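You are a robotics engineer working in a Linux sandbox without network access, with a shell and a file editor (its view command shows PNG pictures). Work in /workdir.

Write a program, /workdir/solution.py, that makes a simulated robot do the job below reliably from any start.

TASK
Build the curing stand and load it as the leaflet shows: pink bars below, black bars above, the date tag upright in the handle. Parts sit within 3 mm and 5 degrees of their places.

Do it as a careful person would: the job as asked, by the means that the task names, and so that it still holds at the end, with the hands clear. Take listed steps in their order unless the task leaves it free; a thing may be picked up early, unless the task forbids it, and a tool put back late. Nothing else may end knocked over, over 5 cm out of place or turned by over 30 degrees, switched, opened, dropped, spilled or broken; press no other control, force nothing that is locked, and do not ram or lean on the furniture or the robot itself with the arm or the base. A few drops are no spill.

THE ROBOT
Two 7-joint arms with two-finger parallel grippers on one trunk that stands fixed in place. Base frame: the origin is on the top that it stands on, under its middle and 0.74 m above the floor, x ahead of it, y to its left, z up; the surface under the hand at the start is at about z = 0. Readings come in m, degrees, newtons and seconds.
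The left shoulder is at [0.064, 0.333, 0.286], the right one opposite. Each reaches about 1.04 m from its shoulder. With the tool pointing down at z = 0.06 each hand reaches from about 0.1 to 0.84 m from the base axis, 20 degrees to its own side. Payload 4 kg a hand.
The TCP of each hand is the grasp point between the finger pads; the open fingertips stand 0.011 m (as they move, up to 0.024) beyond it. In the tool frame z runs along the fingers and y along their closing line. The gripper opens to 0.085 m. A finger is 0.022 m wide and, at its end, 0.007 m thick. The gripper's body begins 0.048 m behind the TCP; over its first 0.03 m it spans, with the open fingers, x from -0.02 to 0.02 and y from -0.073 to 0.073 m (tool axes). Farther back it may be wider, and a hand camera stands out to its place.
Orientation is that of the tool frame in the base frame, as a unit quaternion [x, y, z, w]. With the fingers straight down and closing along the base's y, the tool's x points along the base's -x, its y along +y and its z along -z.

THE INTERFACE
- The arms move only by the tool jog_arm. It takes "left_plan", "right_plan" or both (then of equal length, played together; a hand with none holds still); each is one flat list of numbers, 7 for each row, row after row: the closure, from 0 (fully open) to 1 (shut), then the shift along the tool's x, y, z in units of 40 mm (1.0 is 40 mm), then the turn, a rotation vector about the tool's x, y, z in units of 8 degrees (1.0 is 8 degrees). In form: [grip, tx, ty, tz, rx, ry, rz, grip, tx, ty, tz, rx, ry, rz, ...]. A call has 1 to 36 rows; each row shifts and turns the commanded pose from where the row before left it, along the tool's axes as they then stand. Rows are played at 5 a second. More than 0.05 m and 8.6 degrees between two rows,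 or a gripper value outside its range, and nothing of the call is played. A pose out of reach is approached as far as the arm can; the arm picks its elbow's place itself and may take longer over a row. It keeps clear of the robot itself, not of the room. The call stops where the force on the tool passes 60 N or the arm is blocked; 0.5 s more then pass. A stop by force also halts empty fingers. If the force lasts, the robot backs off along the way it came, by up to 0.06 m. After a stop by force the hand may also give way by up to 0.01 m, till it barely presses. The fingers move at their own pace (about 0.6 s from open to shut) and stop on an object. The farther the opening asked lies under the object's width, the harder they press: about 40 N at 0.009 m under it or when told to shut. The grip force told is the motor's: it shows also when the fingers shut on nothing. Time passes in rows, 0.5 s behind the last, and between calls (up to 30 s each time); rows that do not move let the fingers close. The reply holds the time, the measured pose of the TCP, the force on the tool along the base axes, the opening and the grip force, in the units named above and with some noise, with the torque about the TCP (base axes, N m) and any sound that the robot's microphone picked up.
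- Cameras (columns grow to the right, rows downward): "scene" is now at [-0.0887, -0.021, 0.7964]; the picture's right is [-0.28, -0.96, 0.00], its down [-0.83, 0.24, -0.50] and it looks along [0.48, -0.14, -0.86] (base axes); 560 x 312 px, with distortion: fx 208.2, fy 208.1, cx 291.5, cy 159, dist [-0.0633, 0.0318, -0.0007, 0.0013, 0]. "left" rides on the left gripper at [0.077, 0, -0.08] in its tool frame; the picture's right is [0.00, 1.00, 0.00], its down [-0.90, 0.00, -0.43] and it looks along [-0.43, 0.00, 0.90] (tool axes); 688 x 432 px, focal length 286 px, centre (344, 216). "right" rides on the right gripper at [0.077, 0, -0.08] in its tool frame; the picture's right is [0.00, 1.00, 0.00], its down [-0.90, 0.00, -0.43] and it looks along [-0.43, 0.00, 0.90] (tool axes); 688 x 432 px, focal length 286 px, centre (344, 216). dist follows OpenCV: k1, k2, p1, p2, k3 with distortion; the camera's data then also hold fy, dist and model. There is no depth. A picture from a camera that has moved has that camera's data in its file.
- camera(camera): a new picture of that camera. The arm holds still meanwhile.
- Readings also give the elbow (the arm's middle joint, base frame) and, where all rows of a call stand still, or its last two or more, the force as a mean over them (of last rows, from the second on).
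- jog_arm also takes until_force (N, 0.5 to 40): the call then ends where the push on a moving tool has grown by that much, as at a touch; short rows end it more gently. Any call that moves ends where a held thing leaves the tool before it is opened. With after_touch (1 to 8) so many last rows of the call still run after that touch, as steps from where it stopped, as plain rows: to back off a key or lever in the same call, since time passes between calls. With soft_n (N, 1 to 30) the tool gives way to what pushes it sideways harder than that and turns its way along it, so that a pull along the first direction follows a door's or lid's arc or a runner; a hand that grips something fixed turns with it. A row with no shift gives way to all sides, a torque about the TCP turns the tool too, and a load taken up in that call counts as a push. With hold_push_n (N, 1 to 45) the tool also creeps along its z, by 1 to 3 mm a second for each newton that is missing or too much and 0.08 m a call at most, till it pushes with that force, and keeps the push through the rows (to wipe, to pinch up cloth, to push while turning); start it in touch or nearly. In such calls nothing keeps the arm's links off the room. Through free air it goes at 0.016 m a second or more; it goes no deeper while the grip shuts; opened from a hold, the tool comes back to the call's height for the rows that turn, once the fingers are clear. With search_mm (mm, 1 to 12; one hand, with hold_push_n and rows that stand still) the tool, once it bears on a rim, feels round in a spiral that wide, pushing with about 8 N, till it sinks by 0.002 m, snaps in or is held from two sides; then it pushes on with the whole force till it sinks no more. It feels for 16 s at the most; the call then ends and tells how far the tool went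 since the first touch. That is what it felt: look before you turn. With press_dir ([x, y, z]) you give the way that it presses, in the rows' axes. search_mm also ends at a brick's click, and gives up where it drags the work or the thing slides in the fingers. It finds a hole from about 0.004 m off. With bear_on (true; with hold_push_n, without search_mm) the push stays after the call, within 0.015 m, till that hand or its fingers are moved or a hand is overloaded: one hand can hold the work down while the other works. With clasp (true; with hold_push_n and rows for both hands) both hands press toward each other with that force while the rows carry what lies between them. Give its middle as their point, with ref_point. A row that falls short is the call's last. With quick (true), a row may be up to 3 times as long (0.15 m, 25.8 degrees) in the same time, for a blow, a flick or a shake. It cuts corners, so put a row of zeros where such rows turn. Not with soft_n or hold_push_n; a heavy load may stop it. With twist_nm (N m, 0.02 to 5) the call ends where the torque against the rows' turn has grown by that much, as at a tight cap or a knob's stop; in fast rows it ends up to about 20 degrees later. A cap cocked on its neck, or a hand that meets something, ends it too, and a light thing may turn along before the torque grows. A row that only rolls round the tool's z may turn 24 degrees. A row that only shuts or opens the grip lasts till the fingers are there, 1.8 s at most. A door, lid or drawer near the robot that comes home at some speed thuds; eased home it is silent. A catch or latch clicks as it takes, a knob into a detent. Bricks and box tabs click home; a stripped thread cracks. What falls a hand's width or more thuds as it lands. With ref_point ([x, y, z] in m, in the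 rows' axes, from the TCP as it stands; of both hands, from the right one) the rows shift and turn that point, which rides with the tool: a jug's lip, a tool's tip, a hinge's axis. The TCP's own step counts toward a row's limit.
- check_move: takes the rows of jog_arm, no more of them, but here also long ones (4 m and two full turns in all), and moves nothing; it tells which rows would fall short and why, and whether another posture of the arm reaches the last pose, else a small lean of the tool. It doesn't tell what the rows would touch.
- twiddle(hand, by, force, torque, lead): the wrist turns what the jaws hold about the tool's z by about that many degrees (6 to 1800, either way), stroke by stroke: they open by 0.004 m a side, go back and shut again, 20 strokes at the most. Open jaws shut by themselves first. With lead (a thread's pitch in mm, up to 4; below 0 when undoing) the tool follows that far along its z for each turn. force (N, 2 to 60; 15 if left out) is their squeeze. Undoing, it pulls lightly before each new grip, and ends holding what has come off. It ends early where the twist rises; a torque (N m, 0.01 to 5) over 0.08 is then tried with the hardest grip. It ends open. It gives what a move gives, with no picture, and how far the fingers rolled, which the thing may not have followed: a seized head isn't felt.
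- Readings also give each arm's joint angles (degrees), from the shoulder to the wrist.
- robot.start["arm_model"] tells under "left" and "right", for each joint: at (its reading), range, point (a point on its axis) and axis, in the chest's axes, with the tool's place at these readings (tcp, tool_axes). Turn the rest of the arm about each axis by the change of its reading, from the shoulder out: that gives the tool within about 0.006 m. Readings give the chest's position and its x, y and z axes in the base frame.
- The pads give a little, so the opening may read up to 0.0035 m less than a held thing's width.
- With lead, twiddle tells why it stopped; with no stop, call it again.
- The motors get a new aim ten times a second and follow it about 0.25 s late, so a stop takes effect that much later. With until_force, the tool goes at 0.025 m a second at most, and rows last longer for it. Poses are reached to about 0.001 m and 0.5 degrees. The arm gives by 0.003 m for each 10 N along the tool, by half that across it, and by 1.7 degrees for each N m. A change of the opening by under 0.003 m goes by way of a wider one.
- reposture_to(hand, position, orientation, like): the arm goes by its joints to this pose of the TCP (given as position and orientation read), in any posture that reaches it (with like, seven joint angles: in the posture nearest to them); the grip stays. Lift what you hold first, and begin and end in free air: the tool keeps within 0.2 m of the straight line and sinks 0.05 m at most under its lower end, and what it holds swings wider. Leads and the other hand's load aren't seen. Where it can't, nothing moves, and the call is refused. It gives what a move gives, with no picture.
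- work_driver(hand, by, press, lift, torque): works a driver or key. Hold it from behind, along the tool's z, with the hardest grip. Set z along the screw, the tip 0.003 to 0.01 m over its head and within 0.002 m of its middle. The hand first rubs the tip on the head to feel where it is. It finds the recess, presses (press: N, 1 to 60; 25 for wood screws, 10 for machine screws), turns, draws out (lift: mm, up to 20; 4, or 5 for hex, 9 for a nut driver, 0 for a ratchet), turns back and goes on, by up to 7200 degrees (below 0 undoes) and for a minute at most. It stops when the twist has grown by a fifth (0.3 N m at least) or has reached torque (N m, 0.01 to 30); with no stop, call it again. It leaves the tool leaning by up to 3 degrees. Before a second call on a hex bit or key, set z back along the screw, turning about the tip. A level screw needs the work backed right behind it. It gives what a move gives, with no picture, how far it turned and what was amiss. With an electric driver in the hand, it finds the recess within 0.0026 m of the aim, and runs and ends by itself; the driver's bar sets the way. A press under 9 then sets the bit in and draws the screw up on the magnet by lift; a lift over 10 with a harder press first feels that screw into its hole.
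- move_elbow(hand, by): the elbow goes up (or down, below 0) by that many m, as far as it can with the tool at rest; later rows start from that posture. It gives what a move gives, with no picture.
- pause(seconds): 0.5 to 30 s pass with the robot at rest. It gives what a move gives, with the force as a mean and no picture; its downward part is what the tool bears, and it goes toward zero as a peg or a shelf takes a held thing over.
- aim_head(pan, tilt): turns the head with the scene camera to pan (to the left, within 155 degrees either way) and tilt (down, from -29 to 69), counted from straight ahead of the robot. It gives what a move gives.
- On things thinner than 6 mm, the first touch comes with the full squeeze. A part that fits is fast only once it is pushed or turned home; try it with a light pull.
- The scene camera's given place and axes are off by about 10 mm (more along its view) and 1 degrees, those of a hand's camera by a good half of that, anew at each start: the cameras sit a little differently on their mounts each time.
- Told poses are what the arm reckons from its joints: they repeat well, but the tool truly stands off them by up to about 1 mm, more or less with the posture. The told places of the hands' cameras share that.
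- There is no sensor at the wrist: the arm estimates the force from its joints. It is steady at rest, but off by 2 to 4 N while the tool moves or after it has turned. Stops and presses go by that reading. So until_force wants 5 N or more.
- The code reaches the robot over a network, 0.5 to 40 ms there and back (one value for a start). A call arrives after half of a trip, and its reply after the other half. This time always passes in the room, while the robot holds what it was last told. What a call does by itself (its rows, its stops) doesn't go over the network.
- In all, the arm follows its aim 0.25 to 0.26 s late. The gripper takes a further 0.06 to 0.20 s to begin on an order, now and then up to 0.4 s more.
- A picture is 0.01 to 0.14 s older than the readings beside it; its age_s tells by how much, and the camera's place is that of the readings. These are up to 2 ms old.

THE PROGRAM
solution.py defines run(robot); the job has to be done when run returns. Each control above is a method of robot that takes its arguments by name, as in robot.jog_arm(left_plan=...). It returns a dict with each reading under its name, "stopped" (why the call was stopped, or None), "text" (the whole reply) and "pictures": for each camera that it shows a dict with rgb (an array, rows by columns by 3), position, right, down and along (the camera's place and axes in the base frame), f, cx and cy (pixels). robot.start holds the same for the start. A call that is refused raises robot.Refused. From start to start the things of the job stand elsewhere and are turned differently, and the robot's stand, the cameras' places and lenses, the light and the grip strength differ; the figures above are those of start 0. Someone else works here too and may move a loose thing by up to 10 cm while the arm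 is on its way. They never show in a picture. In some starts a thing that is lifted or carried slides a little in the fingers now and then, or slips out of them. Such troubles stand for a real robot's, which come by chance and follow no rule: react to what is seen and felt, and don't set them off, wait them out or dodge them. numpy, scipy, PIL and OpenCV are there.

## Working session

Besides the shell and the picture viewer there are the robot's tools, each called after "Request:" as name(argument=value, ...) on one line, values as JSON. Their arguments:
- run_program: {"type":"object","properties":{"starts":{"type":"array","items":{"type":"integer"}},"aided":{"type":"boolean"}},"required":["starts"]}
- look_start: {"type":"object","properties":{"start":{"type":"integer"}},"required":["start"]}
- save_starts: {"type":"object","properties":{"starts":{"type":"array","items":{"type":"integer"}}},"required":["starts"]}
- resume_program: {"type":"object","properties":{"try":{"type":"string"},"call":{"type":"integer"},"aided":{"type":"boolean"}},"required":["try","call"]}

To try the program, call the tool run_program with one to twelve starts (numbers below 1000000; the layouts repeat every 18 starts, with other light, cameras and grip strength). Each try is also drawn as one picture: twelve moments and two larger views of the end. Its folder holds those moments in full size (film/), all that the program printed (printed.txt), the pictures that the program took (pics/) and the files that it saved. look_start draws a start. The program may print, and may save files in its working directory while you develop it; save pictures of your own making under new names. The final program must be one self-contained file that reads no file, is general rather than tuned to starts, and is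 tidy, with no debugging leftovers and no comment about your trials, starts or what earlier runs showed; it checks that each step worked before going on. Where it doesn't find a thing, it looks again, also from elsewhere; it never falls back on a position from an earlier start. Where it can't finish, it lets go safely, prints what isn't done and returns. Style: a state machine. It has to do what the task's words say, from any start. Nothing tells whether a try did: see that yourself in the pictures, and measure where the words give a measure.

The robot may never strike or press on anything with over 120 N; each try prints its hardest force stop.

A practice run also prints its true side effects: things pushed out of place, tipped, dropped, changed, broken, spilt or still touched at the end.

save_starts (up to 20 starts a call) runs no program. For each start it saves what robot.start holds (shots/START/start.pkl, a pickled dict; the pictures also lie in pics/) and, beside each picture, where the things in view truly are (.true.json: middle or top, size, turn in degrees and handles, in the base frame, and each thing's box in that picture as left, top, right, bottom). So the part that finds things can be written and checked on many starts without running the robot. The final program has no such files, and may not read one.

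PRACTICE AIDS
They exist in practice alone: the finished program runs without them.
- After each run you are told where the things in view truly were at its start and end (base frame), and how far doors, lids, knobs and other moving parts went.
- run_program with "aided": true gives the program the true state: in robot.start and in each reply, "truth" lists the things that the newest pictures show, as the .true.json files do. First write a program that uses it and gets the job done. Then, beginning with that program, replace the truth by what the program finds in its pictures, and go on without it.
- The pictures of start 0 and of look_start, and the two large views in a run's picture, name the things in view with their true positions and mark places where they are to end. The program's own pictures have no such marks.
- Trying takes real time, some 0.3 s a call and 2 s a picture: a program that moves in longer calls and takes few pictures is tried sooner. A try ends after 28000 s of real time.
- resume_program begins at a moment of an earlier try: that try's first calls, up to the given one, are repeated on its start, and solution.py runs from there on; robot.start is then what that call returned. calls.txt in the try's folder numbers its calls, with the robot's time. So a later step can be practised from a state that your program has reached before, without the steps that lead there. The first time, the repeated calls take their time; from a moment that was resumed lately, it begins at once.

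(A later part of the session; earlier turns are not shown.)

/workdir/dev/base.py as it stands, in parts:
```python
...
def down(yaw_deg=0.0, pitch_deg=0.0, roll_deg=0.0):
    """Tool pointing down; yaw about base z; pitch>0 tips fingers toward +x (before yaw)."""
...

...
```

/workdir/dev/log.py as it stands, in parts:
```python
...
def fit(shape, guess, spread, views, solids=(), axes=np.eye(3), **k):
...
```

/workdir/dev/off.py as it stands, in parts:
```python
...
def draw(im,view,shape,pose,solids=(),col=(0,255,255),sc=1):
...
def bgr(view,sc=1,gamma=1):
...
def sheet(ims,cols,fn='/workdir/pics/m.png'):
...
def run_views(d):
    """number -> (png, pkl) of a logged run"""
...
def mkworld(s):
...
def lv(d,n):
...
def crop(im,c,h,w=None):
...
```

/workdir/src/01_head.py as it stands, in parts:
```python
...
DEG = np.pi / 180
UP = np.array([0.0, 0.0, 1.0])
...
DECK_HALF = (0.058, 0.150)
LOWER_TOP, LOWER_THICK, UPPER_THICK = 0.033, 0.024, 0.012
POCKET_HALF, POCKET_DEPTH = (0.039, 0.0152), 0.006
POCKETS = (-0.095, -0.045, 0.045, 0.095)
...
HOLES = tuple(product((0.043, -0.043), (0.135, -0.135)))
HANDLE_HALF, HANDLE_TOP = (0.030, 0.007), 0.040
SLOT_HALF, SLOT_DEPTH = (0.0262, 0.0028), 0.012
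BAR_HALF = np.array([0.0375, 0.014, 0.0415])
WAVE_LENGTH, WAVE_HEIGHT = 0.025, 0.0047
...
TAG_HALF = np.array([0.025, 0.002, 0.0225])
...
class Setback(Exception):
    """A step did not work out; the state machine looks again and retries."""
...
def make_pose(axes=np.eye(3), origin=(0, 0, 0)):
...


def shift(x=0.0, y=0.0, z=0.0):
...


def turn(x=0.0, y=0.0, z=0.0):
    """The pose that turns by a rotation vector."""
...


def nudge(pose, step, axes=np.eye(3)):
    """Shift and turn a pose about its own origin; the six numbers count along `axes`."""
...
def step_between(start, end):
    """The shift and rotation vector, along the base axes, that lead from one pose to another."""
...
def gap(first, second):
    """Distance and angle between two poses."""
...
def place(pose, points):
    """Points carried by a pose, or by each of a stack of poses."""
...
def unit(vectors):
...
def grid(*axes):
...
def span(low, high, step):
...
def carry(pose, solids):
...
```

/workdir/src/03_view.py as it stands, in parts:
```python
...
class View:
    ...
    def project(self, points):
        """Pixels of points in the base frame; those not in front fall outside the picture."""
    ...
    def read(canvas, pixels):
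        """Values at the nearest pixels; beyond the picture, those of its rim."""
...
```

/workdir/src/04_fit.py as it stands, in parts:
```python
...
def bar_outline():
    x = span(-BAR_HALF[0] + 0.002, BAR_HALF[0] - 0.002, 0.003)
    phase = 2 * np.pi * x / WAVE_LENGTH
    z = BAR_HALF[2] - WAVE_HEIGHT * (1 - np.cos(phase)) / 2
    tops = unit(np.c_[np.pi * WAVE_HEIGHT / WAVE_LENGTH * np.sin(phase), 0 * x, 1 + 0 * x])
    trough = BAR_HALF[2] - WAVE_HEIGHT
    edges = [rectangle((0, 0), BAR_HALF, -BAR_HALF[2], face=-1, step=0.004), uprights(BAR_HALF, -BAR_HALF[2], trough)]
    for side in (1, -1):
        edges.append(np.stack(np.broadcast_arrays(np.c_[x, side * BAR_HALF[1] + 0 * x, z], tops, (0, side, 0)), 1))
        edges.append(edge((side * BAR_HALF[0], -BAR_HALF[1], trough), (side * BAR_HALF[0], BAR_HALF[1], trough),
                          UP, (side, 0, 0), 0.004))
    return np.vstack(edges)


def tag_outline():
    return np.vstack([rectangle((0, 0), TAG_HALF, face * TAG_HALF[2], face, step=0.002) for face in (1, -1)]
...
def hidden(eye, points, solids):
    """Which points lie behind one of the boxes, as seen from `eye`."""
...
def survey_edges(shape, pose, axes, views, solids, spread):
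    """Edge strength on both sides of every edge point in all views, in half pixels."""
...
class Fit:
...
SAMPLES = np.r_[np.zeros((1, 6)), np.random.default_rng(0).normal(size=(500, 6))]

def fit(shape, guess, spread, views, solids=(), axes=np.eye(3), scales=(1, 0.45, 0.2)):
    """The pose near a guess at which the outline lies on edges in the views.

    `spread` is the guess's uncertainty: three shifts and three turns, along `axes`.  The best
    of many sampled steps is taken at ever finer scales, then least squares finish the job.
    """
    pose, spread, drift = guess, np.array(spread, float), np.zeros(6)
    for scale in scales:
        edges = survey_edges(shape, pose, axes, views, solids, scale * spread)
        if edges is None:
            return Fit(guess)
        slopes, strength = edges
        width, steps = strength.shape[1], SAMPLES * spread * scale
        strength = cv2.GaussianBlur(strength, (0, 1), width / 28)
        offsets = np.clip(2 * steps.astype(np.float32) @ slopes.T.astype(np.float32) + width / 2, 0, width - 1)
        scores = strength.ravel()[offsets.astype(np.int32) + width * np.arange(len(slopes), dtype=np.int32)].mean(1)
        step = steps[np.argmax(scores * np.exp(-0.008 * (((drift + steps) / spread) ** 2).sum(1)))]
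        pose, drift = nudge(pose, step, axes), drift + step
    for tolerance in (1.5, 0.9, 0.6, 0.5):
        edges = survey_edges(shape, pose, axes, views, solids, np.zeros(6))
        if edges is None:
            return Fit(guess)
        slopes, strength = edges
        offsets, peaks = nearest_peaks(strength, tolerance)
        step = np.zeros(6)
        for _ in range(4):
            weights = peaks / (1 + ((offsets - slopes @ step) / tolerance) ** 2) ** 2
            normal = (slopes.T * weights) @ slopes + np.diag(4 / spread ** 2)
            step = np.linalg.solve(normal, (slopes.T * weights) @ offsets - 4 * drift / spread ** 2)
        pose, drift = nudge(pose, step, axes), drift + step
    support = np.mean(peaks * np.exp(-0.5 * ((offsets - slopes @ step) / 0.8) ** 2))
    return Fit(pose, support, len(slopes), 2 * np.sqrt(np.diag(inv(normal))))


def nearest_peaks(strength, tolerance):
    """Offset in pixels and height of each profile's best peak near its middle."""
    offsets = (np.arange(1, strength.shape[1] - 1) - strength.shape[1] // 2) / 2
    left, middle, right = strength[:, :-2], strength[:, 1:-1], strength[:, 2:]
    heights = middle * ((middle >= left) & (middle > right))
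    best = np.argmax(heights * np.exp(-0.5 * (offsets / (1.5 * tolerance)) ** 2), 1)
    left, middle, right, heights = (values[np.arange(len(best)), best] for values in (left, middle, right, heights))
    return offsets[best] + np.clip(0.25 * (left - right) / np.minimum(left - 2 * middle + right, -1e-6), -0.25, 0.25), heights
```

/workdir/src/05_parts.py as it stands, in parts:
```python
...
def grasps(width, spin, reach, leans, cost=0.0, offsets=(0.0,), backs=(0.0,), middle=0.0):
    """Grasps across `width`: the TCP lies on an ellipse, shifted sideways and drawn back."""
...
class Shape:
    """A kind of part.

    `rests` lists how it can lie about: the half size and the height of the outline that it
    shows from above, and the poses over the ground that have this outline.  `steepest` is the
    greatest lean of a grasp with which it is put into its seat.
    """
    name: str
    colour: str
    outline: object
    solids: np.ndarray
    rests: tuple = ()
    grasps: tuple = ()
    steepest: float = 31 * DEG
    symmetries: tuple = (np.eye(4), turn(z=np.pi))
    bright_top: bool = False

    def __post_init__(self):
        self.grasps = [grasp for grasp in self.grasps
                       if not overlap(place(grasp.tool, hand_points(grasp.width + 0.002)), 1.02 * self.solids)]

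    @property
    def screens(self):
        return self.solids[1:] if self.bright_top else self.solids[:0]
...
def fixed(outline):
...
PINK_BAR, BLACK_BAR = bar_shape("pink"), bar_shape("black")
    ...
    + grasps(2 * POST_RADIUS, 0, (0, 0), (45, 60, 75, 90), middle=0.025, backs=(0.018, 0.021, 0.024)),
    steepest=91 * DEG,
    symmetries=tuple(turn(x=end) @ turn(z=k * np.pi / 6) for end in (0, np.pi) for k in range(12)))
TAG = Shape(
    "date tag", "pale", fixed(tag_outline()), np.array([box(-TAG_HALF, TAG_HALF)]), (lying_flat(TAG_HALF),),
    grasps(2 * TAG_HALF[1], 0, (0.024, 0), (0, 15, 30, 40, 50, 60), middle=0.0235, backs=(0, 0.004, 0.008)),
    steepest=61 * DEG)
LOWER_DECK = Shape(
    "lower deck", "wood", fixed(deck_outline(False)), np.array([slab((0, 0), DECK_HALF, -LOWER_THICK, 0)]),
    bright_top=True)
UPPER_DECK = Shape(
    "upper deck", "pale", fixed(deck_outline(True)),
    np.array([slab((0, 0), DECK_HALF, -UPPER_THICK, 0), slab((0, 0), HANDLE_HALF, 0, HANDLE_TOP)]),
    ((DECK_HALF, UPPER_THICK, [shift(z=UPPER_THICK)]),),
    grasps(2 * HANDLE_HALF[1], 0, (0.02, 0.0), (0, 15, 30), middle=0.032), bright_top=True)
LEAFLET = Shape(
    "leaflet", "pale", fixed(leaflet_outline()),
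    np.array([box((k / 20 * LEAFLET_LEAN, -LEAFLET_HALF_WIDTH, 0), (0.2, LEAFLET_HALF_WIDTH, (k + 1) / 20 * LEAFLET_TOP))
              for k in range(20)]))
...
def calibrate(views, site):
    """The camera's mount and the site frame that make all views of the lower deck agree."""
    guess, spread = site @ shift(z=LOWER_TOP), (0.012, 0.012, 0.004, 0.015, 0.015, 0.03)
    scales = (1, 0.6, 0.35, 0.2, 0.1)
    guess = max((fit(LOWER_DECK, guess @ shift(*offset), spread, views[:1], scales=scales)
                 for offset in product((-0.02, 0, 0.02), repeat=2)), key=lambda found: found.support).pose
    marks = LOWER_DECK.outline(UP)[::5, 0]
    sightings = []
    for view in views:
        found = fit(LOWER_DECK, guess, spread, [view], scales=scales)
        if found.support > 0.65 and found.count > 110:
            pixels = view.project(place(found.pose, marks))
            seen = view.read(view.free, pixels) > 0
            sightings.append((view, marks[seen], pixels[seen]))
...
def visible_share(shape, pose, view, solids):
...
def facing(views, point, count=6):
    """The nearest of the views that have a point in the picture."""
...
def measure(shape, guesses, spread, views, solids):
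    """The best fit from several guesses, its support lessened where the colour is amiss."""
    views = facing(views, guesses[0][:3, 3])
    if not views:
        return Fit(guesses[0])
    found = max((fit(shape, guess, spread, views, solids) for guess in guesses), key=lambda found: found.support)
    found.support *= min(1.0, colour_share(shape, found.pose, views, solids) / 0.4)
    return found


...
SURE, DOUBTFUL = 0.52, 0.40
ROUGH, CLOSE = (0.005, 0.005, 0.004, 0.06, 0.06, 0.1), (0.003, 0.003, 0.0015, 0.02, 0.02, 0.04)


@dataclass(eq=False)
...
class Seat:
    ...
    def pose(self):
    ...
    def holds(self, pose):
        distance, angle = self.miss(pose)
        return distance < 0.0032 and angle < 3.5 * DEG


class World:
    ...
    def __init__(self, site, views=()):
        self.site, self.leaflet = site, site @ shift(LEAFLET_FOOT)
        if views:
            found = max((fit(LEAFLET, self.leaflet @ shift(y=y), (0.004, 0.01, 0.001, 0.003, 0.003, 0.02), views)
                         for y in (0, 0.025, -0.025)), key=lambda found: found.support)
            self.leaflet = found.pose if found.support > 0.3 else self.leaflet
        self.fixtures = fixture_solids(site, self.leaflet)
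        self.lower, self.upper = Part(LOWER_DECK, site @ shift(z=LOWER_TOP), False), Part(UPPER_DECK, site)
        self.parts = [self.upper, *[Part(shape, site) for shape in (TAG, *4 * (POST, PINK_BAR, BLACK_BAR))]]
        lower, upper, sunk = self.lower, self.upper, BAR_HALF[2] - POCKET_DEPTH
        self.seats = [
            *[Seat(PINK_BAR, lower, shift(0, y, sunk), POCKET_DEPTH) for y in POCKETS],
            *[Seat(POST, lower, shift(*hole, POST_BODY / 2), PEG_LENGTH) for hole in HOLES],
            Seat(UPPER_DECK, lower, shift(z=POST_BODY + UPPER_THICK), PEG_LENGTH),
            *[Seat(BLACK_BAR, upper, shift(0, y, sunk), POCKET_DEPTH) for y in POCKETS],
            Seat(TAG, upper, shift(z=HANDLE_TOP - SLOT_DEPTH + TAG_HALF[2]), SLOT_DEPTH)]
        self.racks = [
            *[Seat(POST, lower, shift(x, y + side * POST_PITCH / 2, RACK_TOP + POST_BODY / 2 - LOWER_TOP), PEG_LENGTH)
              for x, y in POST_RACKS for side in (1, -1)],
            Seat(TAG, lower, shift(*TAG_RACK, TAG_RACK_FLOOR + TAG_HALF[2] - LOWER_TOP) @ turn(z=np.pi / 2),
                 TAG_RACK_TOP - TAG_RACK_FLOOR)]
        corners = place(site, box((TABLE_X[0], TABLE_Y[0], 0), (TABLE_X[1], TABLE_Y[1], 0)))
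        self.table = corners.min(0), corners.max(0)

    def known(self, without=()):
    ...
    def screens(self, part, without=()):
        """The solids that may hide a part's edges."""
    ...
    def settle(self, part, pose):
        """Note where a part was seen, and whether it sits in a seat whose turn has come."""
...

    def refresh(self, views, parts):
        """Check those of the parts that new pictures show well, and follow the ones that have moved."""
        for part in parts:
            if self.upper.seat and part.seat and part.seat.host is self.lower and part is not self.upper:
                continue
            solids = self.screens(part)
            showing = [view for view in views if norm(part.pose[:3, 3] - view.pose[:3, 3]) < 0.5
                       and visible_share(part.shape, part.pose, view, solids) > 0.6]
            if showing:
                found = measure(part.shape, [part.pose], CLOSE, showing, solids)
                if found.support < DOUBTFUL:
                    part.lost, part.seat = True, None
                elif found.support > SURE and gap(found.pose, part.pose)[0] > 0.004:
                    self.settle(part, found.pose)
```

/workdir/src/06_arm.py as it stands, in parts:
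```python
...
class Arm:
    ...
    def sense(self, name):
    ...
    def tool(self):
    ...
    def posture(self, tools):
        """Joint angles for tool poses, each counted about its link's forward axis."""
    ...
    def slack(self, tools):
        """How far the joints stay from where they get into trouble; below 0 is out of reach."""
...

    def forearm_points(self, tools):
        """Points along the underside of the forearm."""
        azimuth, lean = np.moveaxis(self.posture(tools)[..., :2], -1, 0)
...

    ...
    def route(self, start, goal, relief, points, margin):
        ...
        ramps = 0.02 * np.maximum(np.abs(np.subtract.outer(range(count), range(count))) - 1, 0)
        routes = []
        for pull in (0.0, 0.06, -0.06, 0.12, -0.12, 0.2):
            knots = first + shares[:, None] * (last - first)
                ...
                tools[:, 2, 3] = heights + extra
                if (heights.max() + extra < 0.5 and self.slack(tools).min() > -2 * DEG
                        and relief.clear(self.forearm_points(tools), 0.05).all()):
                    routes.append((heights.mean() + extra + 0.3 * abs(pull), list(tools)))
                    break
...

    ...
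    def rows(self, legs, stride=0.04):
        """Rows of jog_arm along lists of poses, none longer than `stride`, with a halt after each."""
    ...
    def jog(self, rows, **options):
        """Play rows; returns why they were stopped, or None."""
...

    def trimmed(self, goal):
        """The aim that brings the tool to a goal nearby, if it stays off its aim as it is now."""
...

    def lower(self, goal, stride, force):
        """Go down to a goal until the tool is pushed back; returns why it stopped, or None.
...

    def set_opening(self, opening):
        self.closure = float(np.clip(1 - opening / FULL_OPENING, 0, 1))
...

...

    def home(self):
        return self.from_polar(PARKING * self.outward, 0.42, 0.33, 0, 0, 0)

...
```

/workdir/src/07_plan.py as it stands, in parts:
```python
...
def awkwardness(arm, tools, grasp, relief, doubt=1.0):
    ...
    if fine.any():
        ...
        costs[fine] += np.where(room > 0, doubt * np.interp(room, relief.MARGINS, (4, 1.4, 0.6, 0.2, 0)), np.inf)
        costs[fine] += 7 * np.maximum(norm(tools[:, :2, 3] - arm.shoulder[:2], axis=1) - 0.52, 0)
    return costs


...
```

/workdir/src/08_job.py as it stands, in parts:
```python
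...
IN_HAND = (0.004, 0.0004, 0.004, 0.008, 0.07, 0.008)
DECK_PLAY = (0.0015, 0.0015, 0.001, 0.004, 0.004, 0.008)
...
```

View /workdir/pics/m.png

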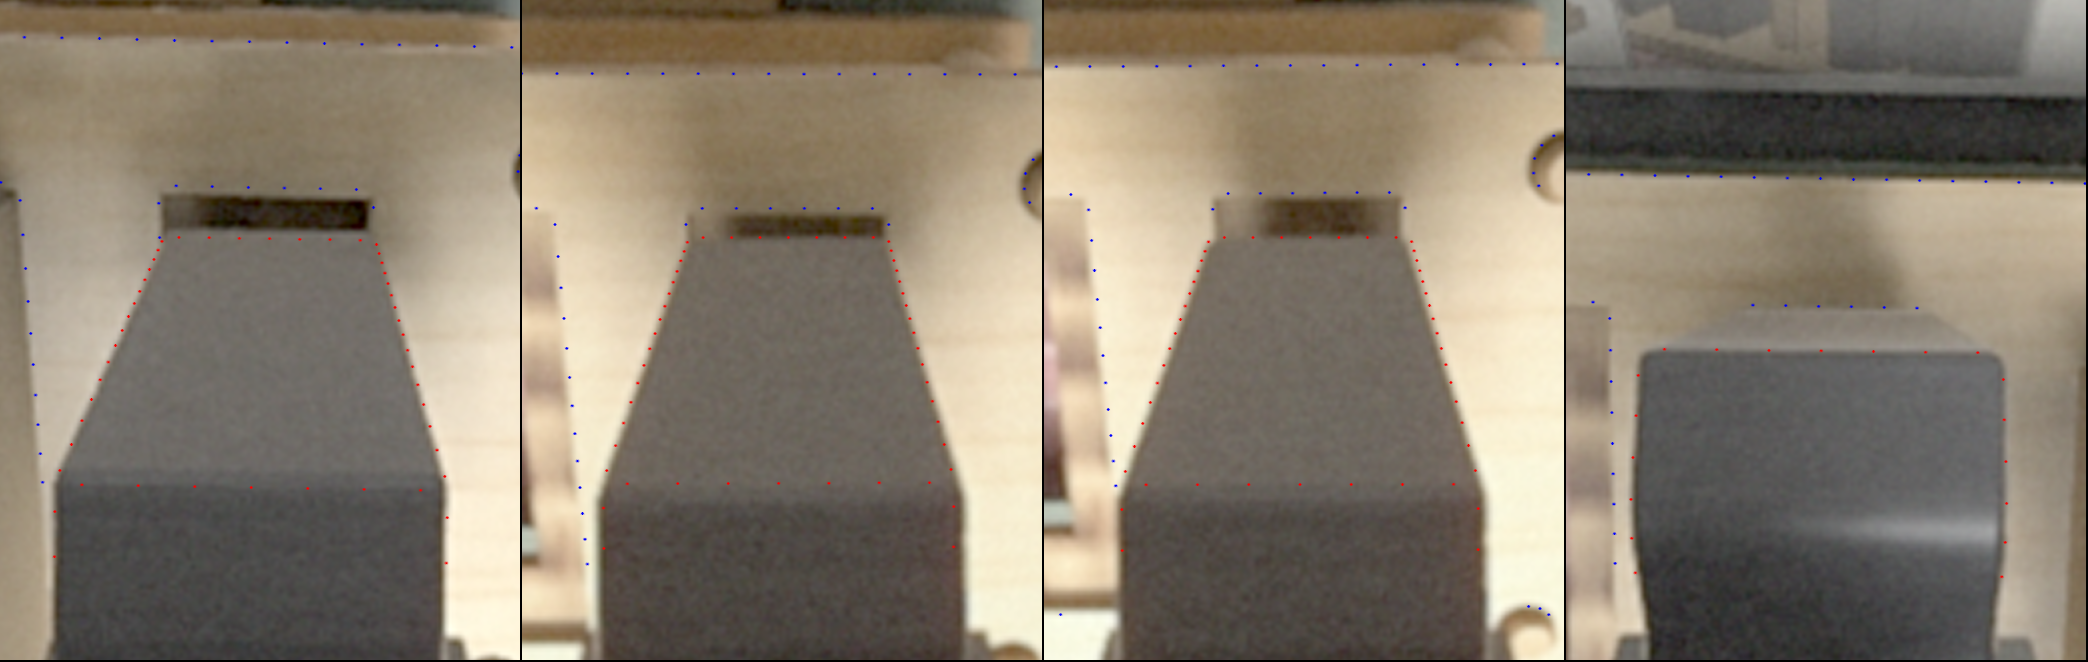

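```bash
cd /workdir && cat > dev/t_x.py <<'E'
from off import *
for i,(d,n) in enumerate((('017_start1',485),('017_start7',248),('017_start7',246))):
    v,s=lv(d,n);w=mkworld(s)
    part=w.parts[s['part']]
    sd=w.screens(w.upper,[part])+carry(v.tool@s['held'],BLACK_BAR.solids)
    g=fit(UPPER_DECK,w.upper.pose,DECK_PLAY,[v],sd);P=g.pose if g.pose[0,0]>0 else g.pose@turn(z=np.pi)
    raw=np.array(v.picture['rgb'],np.float32)[...,1]
    print(d,n,'cam in deck',1000*(inv(P)@v.pose)[:3,3])
    for j,c in enumerate((0.039,0.058,-0.039,-0.058)):
        xs=c+np.arange(-5,6)*0.0005
        for y in POCKETS:
            pts=place(P,np.c_[grid(xs,y+np.linspace(-0.012,0.012,9)),np.zeros(99)])
            px=v.project(pts).astype(np.float32).reshape(11,9,2)
            if v.read(v.free,px).all() and hidden(v.pose[:3,3],pts,sd).mean()<0.1: print('  ',c,y,cv2.remap(raw,px,None,cv2.INTER_LINEAR).mean(1).astype(int))
E
cd dev && python3 t_x.py
```

```text
017_start1 485 cam in deck [ 69.02 -97.43 164.24]
   0.039 -0.095 [ 7  7 19 40 52 52 52 52 52 53 55]
   0.058 -0.095 [64 65 67 69 69 60 46 40 41 42 43]
   0.058 -0.045 [79 82 82 84 84 74 57 44 42 43 43]
   0.058 0.045 [96 95 95 97 98 96 88 80 74 74 74]
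   -0.058 0.045 [173 172 171 173 179 189 196 190 182 176 174]
017_start7 248 cam in deck [ 76.51 -97.4  171.  ]
   0.039 -0.095 [18 19 24 34 46 51 52 52 52 52 52]
   0.039 -0.045 [155 156 155 159 171 185 190 190 188 187 185]
   0.039 0.045 [158 158 158 165 184 210 220 220 218 217 214]
   0.058 -0.095 [60 61 61 63 64 61 56 49 41 36 37]
   0.058 -0.045 [154 154 157 154 135 100  68  51  45  41  41]
   0.058 0.045 [217 216 217 219 204 155  97  68  58  56  57]
   -0.039 0.045 [213 214 214 213 205 190 164 134 110  92  88]
   -0.039 0.095 [227 227 227 222 214 191 160 120  85  56  51]
   -0.058 0.045 [168 169 171 176 186 196 205 209 212 213 213]
   -0.058 0.095 [140 139 144 151 169 189 208 222 229 231 231]
017_start7 246 cam in deck [ 78.24 -97.68 180.82]
   0.039 -0.095 [30 30 32 42 56 65 68 68 67 65 64]
   0.039 -0.045 [169 171 173 178 188 200 205 205 204 203 203]
   0.039 0.045 [162 165 169 179 197 218 226 226 224 222 219]
   0.039 0.095 [150 151 156 170 193 210 220 221 220 220 220]
   0.058 -0.095 [65 64 64 67 70 71 68 62 49 39 38]
   0.058 -0.045 [176 177 179 180 166 123  81  61  50  42  39]
   0.058 0.045 [223 223 224 220 200 151  94  67  55  51  51]
   -0.039 0.045 [230 232 233 233 223 208 176 144 113  96  88]
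   -0.039 0.095 [232 233 234 226 214 183 148 108  77  57  52]
   -0.058 0.045 [168 168 170 179 190 204 220 226 231 231 232]
   -0.058 0.095 [140 139 149 162 183 208 222 233 235 236 236]
```

```bash
cd /workdir && cat > dev/t_x.py <<'E'
from off import *
ims=[]
for d,n in (('017_start1',485),('017_start7',248),('017_start1',505),('017_start7',255)):
    v,s=lv(d,n);w=mkworld(s)
    part=w.parts[s['part']]
    sd=w.screens(w.upper,[part])+carry(v.tool@s['held'] if s['held'] is not None else part.pose,part.shape.solids)
    g=fit(UPPER_DECK,w.upper.pose,DECK_PLAY,[v],sd)
    sc=3
    im=bgr(v,sc,0.8)
    draw(im,v,UPPER_DECK,g.pose,sd,(255,0,0),sc)
    ims.append(crop(im,v.project(place(g.pose,np.array([[0,0,0.03]]))[0])*sc,300,230))
sheet(ims,4)
E
cd dev && python3 t_x.py
```

```text
(no output)
```

View /workdir/pics/m.png

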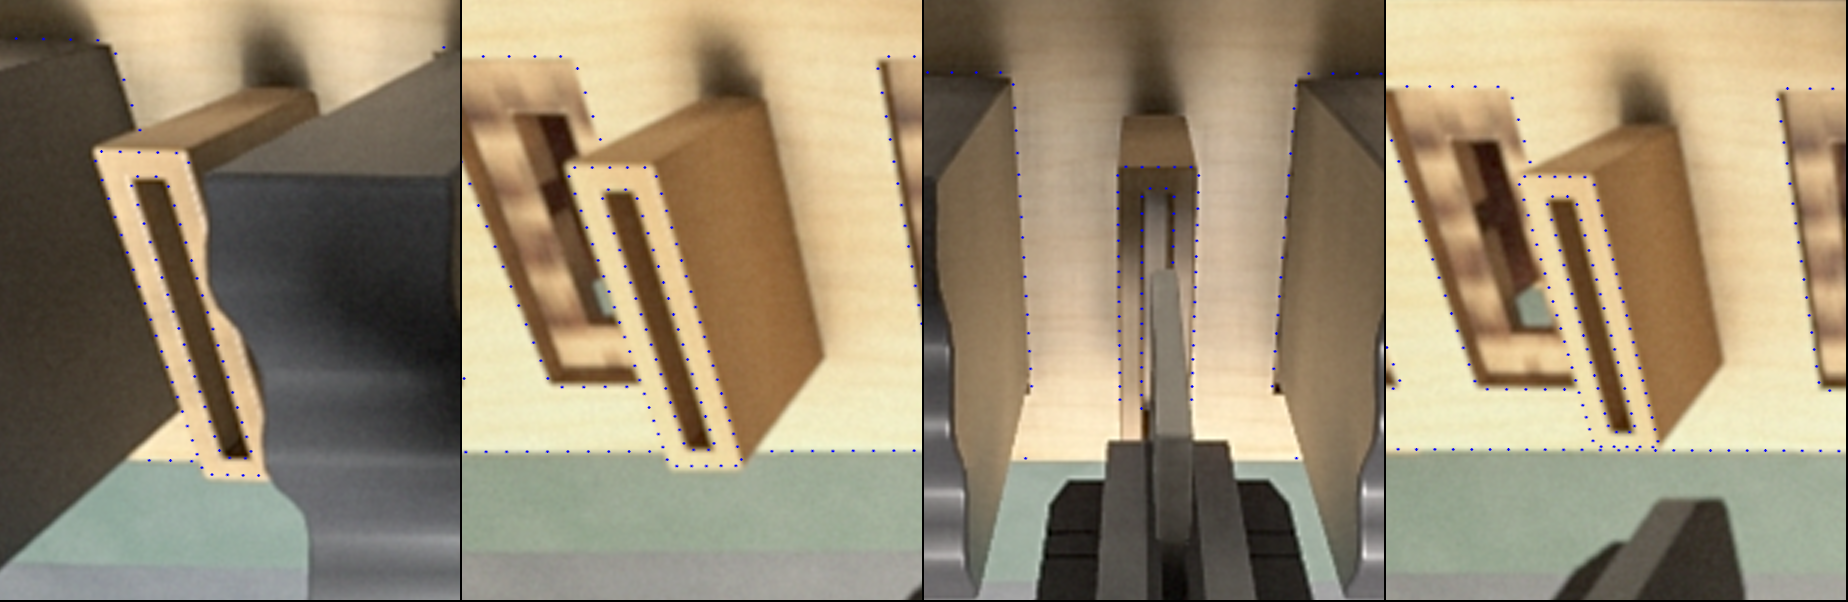

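```bash
cd /workdir && cat > dev/t_held.py <<'E'
from off import *
import re
def held_views(d):
    """(first nominal held, [views]) for each grasp"""
    out=[];cur=None
    for n in run_views(d):
        v,s=lv(d,n)
        if s is None or s['held'] is None: cur=None;continue
        if cur is None: cur=(n,s['held'],[]);out.append(cur)
        cur[2].append((n,v,s))
    return out
def regamma(v,g):
    if g!=1:
        raw=np.asarray(v.picture['rgb'],np.float32)
        v.image=cv2.GaussianBlur(255*(raw/255)**g,(0,0),0.7);v.maps={}
    return v
if __name__=='__main__':
  for d in ('017_start1','017_start3','017_start7'):
    print(d)
    for n0,held,vs in held_views(d):
        w=mkworld(vs[0][2]);part=w.parts[vs[0][2]['part']]
        if 'bar' not in part.shape.name or abs(vs[0][1].opening-0.028)>0.004: continue
        line='%4d %s %-5s'%(n0,vs[0][1].side[0],part.shape.name[:5])
        for g in (1,2.2):
            line+=' |'
            for n,v,s in vs[:3]:
                v=regamma(v,g);w=mkworld(s);part=w.parts[s['part']];p=v.tool@held
                for k in range(2):
                    f=fit(part.shape,p,IN_HAND,[v],w.screens(part),v.tool[:3,:3]);p=f.pose
                st=step_between(held,inv(v.tool)@f.pose)
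                line+=' (%5.1f %5.1f %5.1f s%2d)'%(1000*st[0],1000*st[2],st[4]/DEG,100*f.support)
        print(line)
E
cd dev && python3 t_held.py
```

```text
017_start1
  49 l pink  | ( -0.6  -0.6   0.8 s73) ( -1.2  -0.1   0.4 s78) ( -1.1  -0.2   0.5 s70) | ( -0.7  -0.5   0.7 s77) ( -1.1  -0.1   0.5 s82) ( -1.0  -0.3   0.6 s77)
  69 l pink  | ( -0.9   0.4  -0.1 s71) ( -0.9   0.3  -0.3 s72) ( -0.7   0.2  -0.3 s72) | ( -1.0   0.4  -0.2 s74) ( -0.8   0.2  -0.3 s76) ( -0.6   0.1  -0.2 s75)
  89 l pink  | ( -0.7  -0.4  -0.1 s70) ( -1.3  -0.1   0.2 s66) ( -1.1  -0.3   0.3 s67) | ( -0.6  -0.4   0.0 s70) ( -1.3  -0.1   0.2 s71) ( -1.0  -0.2   0.3 s72)
 173 l pink  | ( -0.5  -1.6  -0.3 s73) ( -0.7  -1.6   0.0 s79) ( -0.5  -1.8   0.2 s73) | ( -0.5  -1.6  -0.2 s72) ( -0.6  -1.7   0.1 s83) ( -0.4  -1.8   0.2 s78)
 308 r black | ( -0.8  -0.1   0.6 s70) ( -0.5  -0.3  -0.4 s89) ( -0.5  -0.3  -0.3 s89) | ( -0.6  -0.3   0.9 s69) ( -0.3  -0.5  -0.2 s89) ( -0.3  -0.6  -0.2 s91)
 342 l black | ( -0.9  -0.8   0.5 s65) ( -1.3   1.1   0.8 s69) ( -0.7  -0.8   0.4 s72) | ( -0.8  -0.9   0.5 s57) ( -0.4   3.6   1.5 s53) (  0.7   2.4   3.4 s55)
 390 l black | ( -0.3   0.6   0.1 s74) ( -0.5   1.1  -0.9 s76) ( -0.7   0.8  -0.1 s76) | ( -0.2   0.6   0.2 s64) ( -0.4   2.4  -0.0 s80) ( -0.2   2.5   0.1 s78)
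 480 r black | ( -0.1  -0.8   0.1 s65) ( -0.7  -0.4  -0.4 s76) ( -0.6  -0.4  -0.4 s74) | (  0.0  -1.0   0.1 s66) ( -0.2  -0.8  -0.1 s74) (  0.0  -1.0   0.2 s74)
017_start3
  48 r pink  | ( -0.2  -0.3  -0.2 s72) ( -0.8   0.3   0.4 s72) ( -0.7  -0.1   0.4 s67) | ( -0.7  -0.0   0.6 s76) ( -0.6   0.0   0.5 s76) ( -0.5  -0.2   0.5 s70)
  72 l pink  | ( -1.2   0.7   0.7 s74) ( -0.6   0.3   0.9 s76) ( -0.5   0.4   1.1 s74) | ( -1.3   0.8   0.5 s75) ( -0.6   0.3   0.9 s79) ( -0.5   0.2   1.0 s75)
  92 l pink  | ( -0.2  -0.5  -0.2 s75) ( -0.5  -0.3   0.4 s80) ( -0.2  -0.5   0.6 s74) | ( -0.3  -0.5   0.5 s70) ( -0.5  -0.2   0.4 s82) ( -0.3  -0.5   0.6 s75)
 252 r black | ( -0.5  -0.4  -0.2 s71) ( -0.6  -0.3  -0.5 s76) ( -0.5  -0.4  -0.5 s75) | ( -0.2  -0.6  -0.1 s61) ( -0.1  -0.7  -0.3 s76) ( -0.1  -0.8  -0.2 s73)
 273 l black | (  0.0  -0.2  -0.3 s78) ( -0.1  -0.0  -0.4 s82) (  0.1  -0.1  -0.2 s76) | (  0.0  -0.1  -0.3 s77) (  0.0  -0.1  -0.3 s78) (  0.1  -0.2  -0.2 s70)
 296 l black | ( -0.1  -0.4  -0.6 s75) (  0.9  -1.3  -0.2 s64) (  1.2  -1.2  -1.1 s62) | ( -0.1  -0.4  -0.6 s68) (  1.2  -1.1  -1.1 s62) (  1.2  -1.2  -1.1 s61)
 359 l black | ( -0.9   0.1  -0.9 s74) ( -0.7  -0.0   0.0 s83) ( -0.3  -0.3   0.4 s80) | ( -0.8   0.1  -0.8 s64) ( -0.6  -0.1   0.1 s82) ( -0.4  -0.3   0.3 s78)
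017_start7
  49 r pink  | ( -1.7   0.2  -1.6 s63) ( -1.8   0.2  -0.4 s74) ( -1.1  -0.3   1.0 s61) | ( -1.6   0.1  -0.4 s66) ( -1.5   0.1  -0.2 s79) ( -0.9  -0.2   0.2 s66)
  69 r pink  | (  0.1  -1.4   0.2 s71) ( -1.0  -0.5  -0.1 s72) ( -0.7  -0.8   0.4 s65) | ( -0.1  -1.2   0.1 s73) ( -0.8  -0.7   0.1 s77) ( -0.3  -1.0   0.7 s75)
  89 r pink  | (  0.1   0.5   0.4 s72) ( -0.7   1.1  -0.1 s71) ( -0.5   1.1   0.2 s65) | ( -0.0   0.7   0.4 s75) ( -0.4   0.9   0.1 s78) (  0.0   0.7   0.6 s72)
 111 l pink  | ( -0.1  -0.6   0.4 s72) ( -0.6  -0.3   0.0 s80) ( -0.5  -0.2   0.1 s71) | ( -0.4  -0.4   0.3 s73) ( -0.5  -0.3   0.1 s85) ( -0.2  -0.3   0.3 s79)
 243 r black | ( -1.6   0.1  -0.4 s62) ( -1.8   0.3  -0.6 s76) ( -1.8   0.3  -0.6 s74) | ( -0.8  -0.6   0.1 s65) ( -1.2   5.0   0.8 s54) ( -1.3  -0.1  -0.4 s75)
 264 l black | ( -0.3  -0.3   0.3 s77) ( -0.8   0.1  -0.2 s77) ( -0.8   0.1  -0.2 s76) | ( -0.3  -0.3   0.3 s73) ( -0.7   0.3  -1.4 s72) ( -0.2  -0.3   0.3 s74)
 285 l black | (  0.7  -2.0  -0.8 s55) (  0.5  -1.4  -1.8 s60) ( -2.1   0.3  -1.6 s66) | (  0.1  -2.7   1.3 s59) (  0.6  -1.5  -1.8 s61) (  0.6  -1.6  -1.7 s64)
 346 l black | ( -0.6  -0.6   1.5 s63) ( -1.2   4.8   0.1 s65) ( -0.7  -0.4   0.5 s65) | ( -0.7  -0.6   1.4 s53) ( -0.5  -0.6   0.7 s74) ( -1.0  -0.2   0.3 s69)
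```

```bash
cd /workdir && cat > dev/t_inset.py <<'E'
from t_held import *
D=[]
for d in ('017_start1','017_start3','017_start7'):
    allv=run_views(d)
    for n0,held,vs in held_views(d):
        w=mkworld(vs[0][2]);part=w.parts[vs[0][2]['part']]
        if 'bar' not in part.shape.name or abs(vs[0][1].opening-0.028)>0.004: continue
        pre=lv(d,max(n for n in allv if n<n0))
        D.append((part.shape,held,vs[0][1].tool@held,pre,[(v,mkworld(s).screens(mkworld(s).parts[s['part']]) ,s) for n,v,s in vs[:3]]))
base=bar_outline()
for inset in ((0,0,0),(0.3,0,0),(0.6,0,0),(0,0.2,0),(0,-0.2,0),(0,0,0.4),(0.4,0.1,0.4),(0.4,0.2,0.4),(0.6,0.2,0.6)):
    o=base.copy();o[:,0]*=1-np.array(inset)/1000/BAR_HALF
    sh=Shape('b','pink',fixed(o),PINK_BAR.solids)
    R=[]
    for shape,held,start,(pv,ps),vs in D:
        w=mkworld(ps);part=w.parts[ps['part']]
        f0=fit(sh,part.pose,CLOSE,[pv],w.screens(part),scales=())
        h0=inv(vs[0][0].tool)@f0.pose
        if gap(h0,held)[1]>1: h0=h0@turn(z=np.pi)
        for v,_,s in vs:
            w=mkworld(s);part=w.parts[s['part']]
            f=fit(sh,v.tool@h0,IN_HAND,[v],w.screens(part),v.tool[:3,:3],scales=())
            f=fit(sh,f.pose,IN_HAND,[v],w.screens(part),v.tool[:3,:3],scales=())
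            h=inv(v.tool)@f.pose;b=np.array([[0,0,-0.0415]])
            R.append([*(1000*(place(h,b)-place(h0,b))[0]),step_between(h0,h)[4]/DEG,100*f.support,100*f0.support,1000*(f0.pose[2,3]%0.009-0.0415%0.009)])
    R=np.array(R);print(inset,'median',np.median(R,0),'mad',1.48*np.median(abs(R-np.median(R,0)),0)[:4])
E
cd dev && python3 t_inset.py
```

```text
(0, 0, 0) median [-0.53  0.07  0.   -0.05 71.17 72.89 -0.5 ] mad [0.64 0.16 0.42 0.4 ]
(0.3, 0, 0) median [-0.4   0.07 -0.1  -0.07 71.25 72.48 -0.27] mad [0.59 0.15 0.43 0.41]
(0.6, 0, 0) median [-0.34  0.08 -0.16 -0.04 69.06 70.52 -0.23] mad [0.53 0.11 0.58 0.32]
(0, 0.2, 0) median [-0.13  0.06 -0.27  0.11 74.51 76.2  -0.1 ] mad [0.51 0.12 0.54 0.47]
(0, -0.2, 0) median [-0.58  0.05  0.12 -0.14 63.6  63.71 -0.74] mad [0.9  0.13 0.56 0.68]
(0, 0, 0.4) median [-0.35  0.06 -0.21 -0.04 69.72 73.46 -0.38] mad [0.67 0.13 0.41 0.54]
(0.4, 0.1, 0.4) median [-0.17  0.07 -0.22  0.07 71.15 74.1   0.08] mad [0.54 0.12 0.69 0.36]
(0.4, 0.2, 0.4) median [-0.03  0.09 -0.42  0.09 72.7  74.74  0.27] mad [0.63 0.13 0.61 0.25]
(0.6, 0.2, 0.6) median [ 0.03  0.07 -0.38  0.07 69.68 73.13  0.31] mad [0.48 0.12 0.74 0.42]
```

```bash
cd /workdir && cat dev/t_plan.py dev/t_loc.py
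```

```text
exec(open('/workdir/dev/off.py').read())
def true_world(s,flip=0):
    T=truth(s);d=[t for t in T if t['name']=='lower deck'][0]['centre']
    w=World(shift(d[0],d[1]))
    for t in T:
        sh={'rose soap':PINK_BAR,'charcoal soap':BLACK_BAR,'upper deck':UPPER_DECK,'post':POST,'date tag':TAG}.get(t['name'])
        if not sh: continue
        P=shift(*t['centre'])@turn(z=t['yaw']*DEG)
        if sh is UPPER_DECK: P=P@turn(z=np.pi/2)@shift(z=-0.014)
        elif t['tilt']>45: P=P@turn(z=flip*np.pi)@turn(x=np.pi/2)
        w.settle([p for p in w.lost() if p.shape is sh][0],P)
    return w
if __name__=='__main__':
  for s in (range(18) if len(sys.argv)<2 else map(int,sys.argv[1:])):
   for flip in ((0,1) if any(t['tilt']>45 for t in truth(s)) else (0,)):
    w=true_world(s,flip);arms=fake_arms(s);out=[];t0=time.time()
    if w.lost(): print('lost',[p.shape.name for p in w.lost()])
    while w.empty_seats():
        sh=w.empty_seats()[0].shape;best=None
        for stages in range(3):
            for p in [p for p in w.known() if p.shape is sh and not p.seat]:
                pl=Planner(w,arms,p,Counter())
                m=pl.plan(p.pose,pl.variants([q for q in w.empty_seats() if q.shape is sh]),stages)
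                if m and (not best or m.cost<best[0].cost): best=(m,p)
            if best: break
        if not best: out.append('FAIL '+sh.name);break
        m,p=best;w.settle(p,m.seat.pose)
        out.append('%s%s%.1f%s%s'%(sh.name[:2],m.arm.side[0].upper(),m.cost,'' if m.grasp.lean==0 else '/%d'%round(m.grasp.lean/DEG),('w' if m.grasp.width>0.05 else '')+'*'*stages))
    print(s,flip,'%.0fs'%(time.time()-t0),*out,flush=True)
exec(open('/workdir/dev/off.py').read())
NM={'rose soap':PINK_BAR,'charcoal soap':BLACK_BAR,'upper deck':UPPER_DECK,'post':POST,'date tag':TAG}
for s in (sorted(LOGS) if len(sys.argv)<2 else map(int,sys.argv[1:])):
    fr,V=load(s);w=World(fr[0]);t0=time.time()
    V=[v for v in V if v.tag[1:]!='c3']
    w.locate(V);out=[]
    for t in truth(s):
        if t['name'] not in NM: continue
        P=[p for p in w.known() if p.shape is NM[t['name']]]
        if not P: out.append(t['name'][:2]+':MISS');continue
        c=lambda p:p.pose[:3,3] if p.shape is not UPPER_DECK else place(p.pose,np.array([[0,0,0.014]]))[0]
        p=min(P,key=lambda p:norm(c(p)-t['centre']))
        f=measure(p.shape,[p.pose],CLOSE,V,w.screens(p))
        out.append('%s:%.0f/%.2f%s'%(t['name'][:2],1000*norm(c(p)-t['centre']),f.support,'' if t['tilt']>45 or p.pose[2,2]>0.9 else '!'))
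    print(s,'%.1fs'%(time.time()-t0),*out,flush=True)
```

```bash
cd /workdir && python3 - <<'E'
import re
def sub(f,a,b,n=1):
    s=open(f).read(); assert s.count(a)>=1,(f,a); open(f,'w').write(s.replace(a,b) if n==0 else s.replace(a,b,n))
sub('src/01_head.py','POCKET_HALF, POCKET_DEPTH = (0.039, 0.0152), 0.006','POCKET_HALF, POCKET_DEPTH = (0.0387, 0.0151), 0.006')
sub('src/01_head.py','HANDLE_HALF, HANDLE_TOP = (0.030, 0.007), 0.040','HANDLE_HALF, HANDLE_TOP = (0.0305, 0.007), 0.040')
sub('src/01_head.py','BAR_HALF = np.array([0.0375, 0.014, 0.0415])','BAR_HALF, BAR_ROUNDING = np.array([0.0375, 0.014, 0.0415]), np.array([0.0003, 0.0002, 0.0001])')
sub('src/04_fit.py','''                          UP, (side, 0, 0), 0.004))
    return np.vstack(edges)
''','''                          UP, (side, 0, 0), 0.004))
    outline = np.vstack(edges)
    outline[:, 0] *= 1 - BAR_ROUNDING / BAR_HALF
    return outline
''')
s=open('src/04_fit.py').read()
a=s.index('def fit(shape');b=s.index('def nearest_peaks')
s=s[:a]+'''def fit(shape, guess, spread, views, solids=(), axes=np.eye(3), scales=(1, 0.45, 0.2)):
    """The pose near a guess at which the outline lies on edges in the views.

    `spread` is the guess's uncertainty: three shifts and three turns, along `axes`.  The best
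    of many sampled steps is taken at ever finer scales; it then competes with the guess itself.
    """
    pose, spread, drift = guess, np.array(spread, float), np.zeros(6)
    for scale in scales:
        edges = survey_edges(shape, pose, axes, views, solids, scale * spread)
        if edges is None:
            break
        slopes, strength = edges
        width, steps = strength.shape[1], SAMPLES * spread * scale
        strength = cv2.GaussianBlur(strength, (0, 1), width / 28)
        offsets = np.clip(2 * steps.astype(np.float32) @ slopes.T.astype(np.float32) + width / 2, 0, width - 1)
        scores = strength.ravel()[offsets.astype(np.int32) + width * np.arange(len(slopes), dtype=np.int32)].mean(1)
        step = steps[np.argmax(scores * np.exp(-0.008 * (((drift + steps) / spread) ** 2).sum(1)))]
        pose, drift = nudge(pose, step, axes), drift + step
    starts = [(pose, drift), (guess, np.zeros(6))] if drift.any() else [(pose, drift)]
    return best_of(polish(shape, *start, spread, views, solids, axes) for start in starts)


def best_of(fits):
    return max(fits, key=lambda found: found.support)


def polish(shape, pose, drift, spread, views, solids, axes):
    """Least squares on the nearest edges, from a pose that lies `drift` away from the guess."""
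    for tolerance in (1.5, 0.9, 0.6, 0.5):
        edges = survey_edges(shape, pose, axes, views, solids, np.zeros(6))
        if edges is None:
            return Fit(pose)
        slopes, strength = edges
        offsets, peaks = nearest_peaks(strength, tolerance)
        step = np.zeros(6)
        for _ in range(4):
            weights = peaks / (1 + ((offsets - slopes @ step) / tolerance) ** 2) ** 2
            normal = (slopes.T * weights) @ slopes + np.diag(4 / spread ** 2)
            step = np.linalg.solve(normal, (slopes.T * weights) @ offsets - 4 * drift / spread ** 2)
        pose, drift = nudge(pose, step, axes), drift + step
    support = np.mean(peaks * np.exp(-0.5 * ((offsets - slopes @ step) / 0.8) ** 2))
    return Fit(pose, support, len(slopes), 2 * np.sqrt(np.diag(inv(normal))))


'''+s[b:]
open('src/04_fit.py','w').write(s)

f='src/05_parts.py'
sub(f,'''    guess = max((fit(LOWER_DECK, guess @ shift(*offset), spread, views[:1], scales=scales)
                 for offset in product((-0.02, 0, 0.02), repeat=2)), key=lambda found: found.support).pose''',
'''    guess = best_of(fit(LOWER_DECK, guess @ shift(*offset), spread, views[:1], scales=scales)
                    for offset in product((-0.02, 0, 0.02), repeat=2)).pose''')
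sub(f,'''    found = max((fit(shape, guess, spread, views, solids) for guess in guesses), key=lambda found: found.support)''',
'''    found = best_of(fit(shape, guess, spread, views, solids) for guess in guesses)''')
sub(f,'''            found = max((fit(LEAFLET, self.leaflet @ shift(y=y), (0.004, 0.01, 0.001, 0.003, 0.003, 0.02), views)
                         for y in (0, 0.025, -0.025)), key=lambda found: found.support)''',
'''            found = best_of(fit(LEAFLET, self.leaflet @ shift(y=y), (0.004, 0.01, 0.001, 0.003, 0.003, 0.02), views)
                            for y in (0, 0.025, -0.025))''')
sub(f,'''    greatest lean of a grasp with which it is put into its seat.
''','''    greatest lean of a grasp with which it is put into its seat, and `push` the force for that.
''')
sub(f,'''    steepest: float = 31 * DEG
''','''    steepest: float = 31 * DEG
    push: float = 8.0
''')
sub(f,'''    steepest=91 * DEG,
''','''    steepest=91 * DEG, push=14.0,
''')
sub(f,'''    grasps(2 * TAG_HALF[1], 0, (0.024, 0), (0, 15, 30, 40, 50, 60), middle=0.0235, backs=(0, 0.004, 0.008)),
    steepest=61 * DEG)''','''    grasps(2 * TAG_HALF[0], np.pi / 2, (0.011, 0.011), (0, 15, 30, 45, 60), middle=0.0125, backs=(0, 0.004)))''')
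sub(f,'''(0, 15, 30), middle=0.032), bright_top=True)''','''(0, 15, 30), middle=0.032), push=14.0, bright_top=True)''')
sub(f,'''        return distance < 0.0032 and angle < 3.5 * DEG''','''        return distance < 0.0029 and angle < 3 * DEG''')
s=open(f).read()
a=s.index('    def refresh(self, views, parts)')
s=s[:a]+'''    def uncovered(self, parts):
        """Those of the parts that are not shut in under the upper deck."""
        return [part for part in parts if part is self.upper
                or not (self.upper.seat and part.seat and part.seat.host is self.lower)]

    def showing(self, part, views, share):
        """The near views in which at least this share of a part can be seen."""
        solids = self.screens(part)
        return [view for view in facing(views, part.pose[:3, 3]) if norm(part.pose[:3, 3] - view.pose[:3, 3]) < 0.5
                and visible_share(part.shape, part.pose, view, solids) > share]

    def refresh(self, views, parts):
        """Check those of the parts that new pictures show well, and follow the ones that have moved."""
        for part in self.uncovered(parts):
            showing = self.showing(part, views, 0.6)
            if showing:
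                found = measure(part.shape, [part.pose], CLOSE, showing, self.screens(part))
                if found.support < DOUBTFUL:
                    part.lost, part.seat = True, None
                elif found.support > SURE and gap(found.pose, part.pose)[0] > 0.004:
                    self.settle(part, found.pose)

    def audit(self, views):
        """Measure the decks and all that is on the stand anew; a part may have caught on a rim."""
        for deck in (self.lower, self.upper):
            found = fit(deck.shape, deck.pose, DECK_PLAY, facing(views, deck.pose[:3, 3]), self.screens(deck))
            if found.support > SURE and not (deck is self.lower and self.upper.seat):
                deck.pose = found.pose
        loaded = any(part.seat and part.seat.host is self.upper for part in self.parts)
        for part in self.uncovered(self.known([self.upper] if loaded else [])):
            if (np.abs((inv(self.site) @ part.pose)[:2, 3]) < DECK_HALF).all():
                tilts = [part.pose @ turn(y=angle) for angle in (0, 5 * DEG, -5 * DEG)]
                found = measure(part.shape, tilts, ROUGH, views, self.screens(part))
                part.lost, part.seat = True, None
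                if found.support > DOUBTFUL:
                    self.settle(part, found.pose)


'''
s=s.replace('''(0.003, 0.003, 0.0015, 0.02, 0.02, 0.04)
''','''(0.003, 0.003, 0.0015, 0.02, 0.02, 0.04)
IN_HAND, DECK_PLAY = (0.004, 0.0004, 0.004, 0.008, 0.07, 0.008), (0.0015, 0.0015, 0.001, 0.004, 0.004, 0.008)
''')
open(f,'w').write(s)

f='src/06_arm.py'
sub(f,'''    def forearm_points(self, tools):''','''    def stiffness(self, tools):
        """Above 0 where the upper arm stands so upright that the elbow may wander off sideways."""
        return np.maximum(1 - self.posture(tools)[..., 1] / (12 * DEG), 0)

    def leaned(self, tool):
        """A camera station, swung outward about the ground under it till the upper arm leans forward."""
        ground = shift(*tool[:2, 3])
        axis = np.cross(UP, unit((tool[:3, 3] - self.shoulder) * (1, 1, 0)))
        tools = np.array([ground @ turn(*angle * axis) @ inv(ground) @ tool for angle in span(0, 24 * DEG, 3 * DEG)])
        return tools[np.argmin(self.stiffness(tools) + 10 * (self.slack(tools) < 0))]

    def forearm_points(self, tools):''')
sub(f,'''        routes = []
        for pull''','''        routes, least_slack = [], min(self.slack(start), 0) - 2 * DEG
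        for pull''')
sub(f,'self.slack(tools).min() > -2 * DEG','self.slack(tools).min() > least_slack')
sub(f,'''                    routes.append((heights.mean() + extra + 0.3 * abs(pull), list(tools)))''',
'''                    cost = heights.mean() + extra + 0.3 * abs(pull) + 0.2 * self.stiffness(tools).mean()
                    routes.append((cost, list(tools)))''')
s=open(f).read()
a=s.index('    def trimmed(self');b=s.index('    def set_opening')
s=s[:a]+'''    def lower(self, goal, stride, force, halts=()):
        """Go down to a goal until the tool is pushed back; returns why it stopped, or None.

        At the halts, heights over the goal, the tool's offset from its aim is read and made up for.
        The arm ignores steps under a millimetre, so that trim goes with the next step down.
        """
        offsets = [step_between(self.aim, self.tool())]
        for height in (*halts, 0.0):
            end = nudge(shift(z=height) @ goal, -np.mean(offsets[-3:], 0))
            first = shift(z=max(self.aim[2, 3] - 0.002 - end[2, 3], 0.0)) @ end
            stopped = self.jog(self.rows([[first, end]], stride), until_force=force)
            if stopped:
                return stopped
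            offsets.append(step_between(self.aim, self.tool()))
        return None

'''+s[b:]
s=s.replace('''    def home(self):''','''    def tangled(self):
        """Whether the elbow has wandered so far that the arm no longer moves as planned."""
        _, lean, swivel = self.sense("joint angles")[:3]
        return lean < 0 or abs(swivel) > 60

    def withdraw(self):
        """Draw the hand back, high over the table, to where the arm can change its posture."""
        raised = self.aim = self.tool()
        raised = shift(z=max(0.33 - raised[2, 3], 0.0)) @ raised
        nearer = shift(x=min(0.42 - raised[0, 3], 0.0)) @ raised
        self.jog(self.rows([[raised, nearer, make_pose(raised[:3, :3], (0.38, 0.36 * self.outward, 0.38))]]))
        if self.tool()[2, 3] < 0.3:
            raise Setback(f"the {self.side} hand does not come up")

    def home(self):''')
open(f,'w').write(s)

f='src/07_plan.py'
sub(f,'''- 0.52, 0)
''','''- 0.52, 0)
        costs[fine] += arm.stiffness(shift(z=0.1) @ tools)
''')
E
grep -n "IN_HAND\|DECK_PLAY" src/08_job.py
```

```text
24:IN_HAND = (0.004, 0.0004, 0.004, 0.008, 0.07, 0.008)
25:DECK_PLAY = (0.0015, 0.0015, 0.001, 0.004, 0.004, 0.008)
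127:        found = fit(host.shape, host.pose, DECK_PLAY, [view], solids)
134:        found = fit(shape, view.tool @ self.held, IN_HAND, [view], solids, view.tool[:3, :3])
136:            slid = [fit(shape, view.tool @ shift(x, 0, z) @ turn(y=tilt) @ self.held, IN_HAND, [view], solids, view.tool[:3, :3])
```

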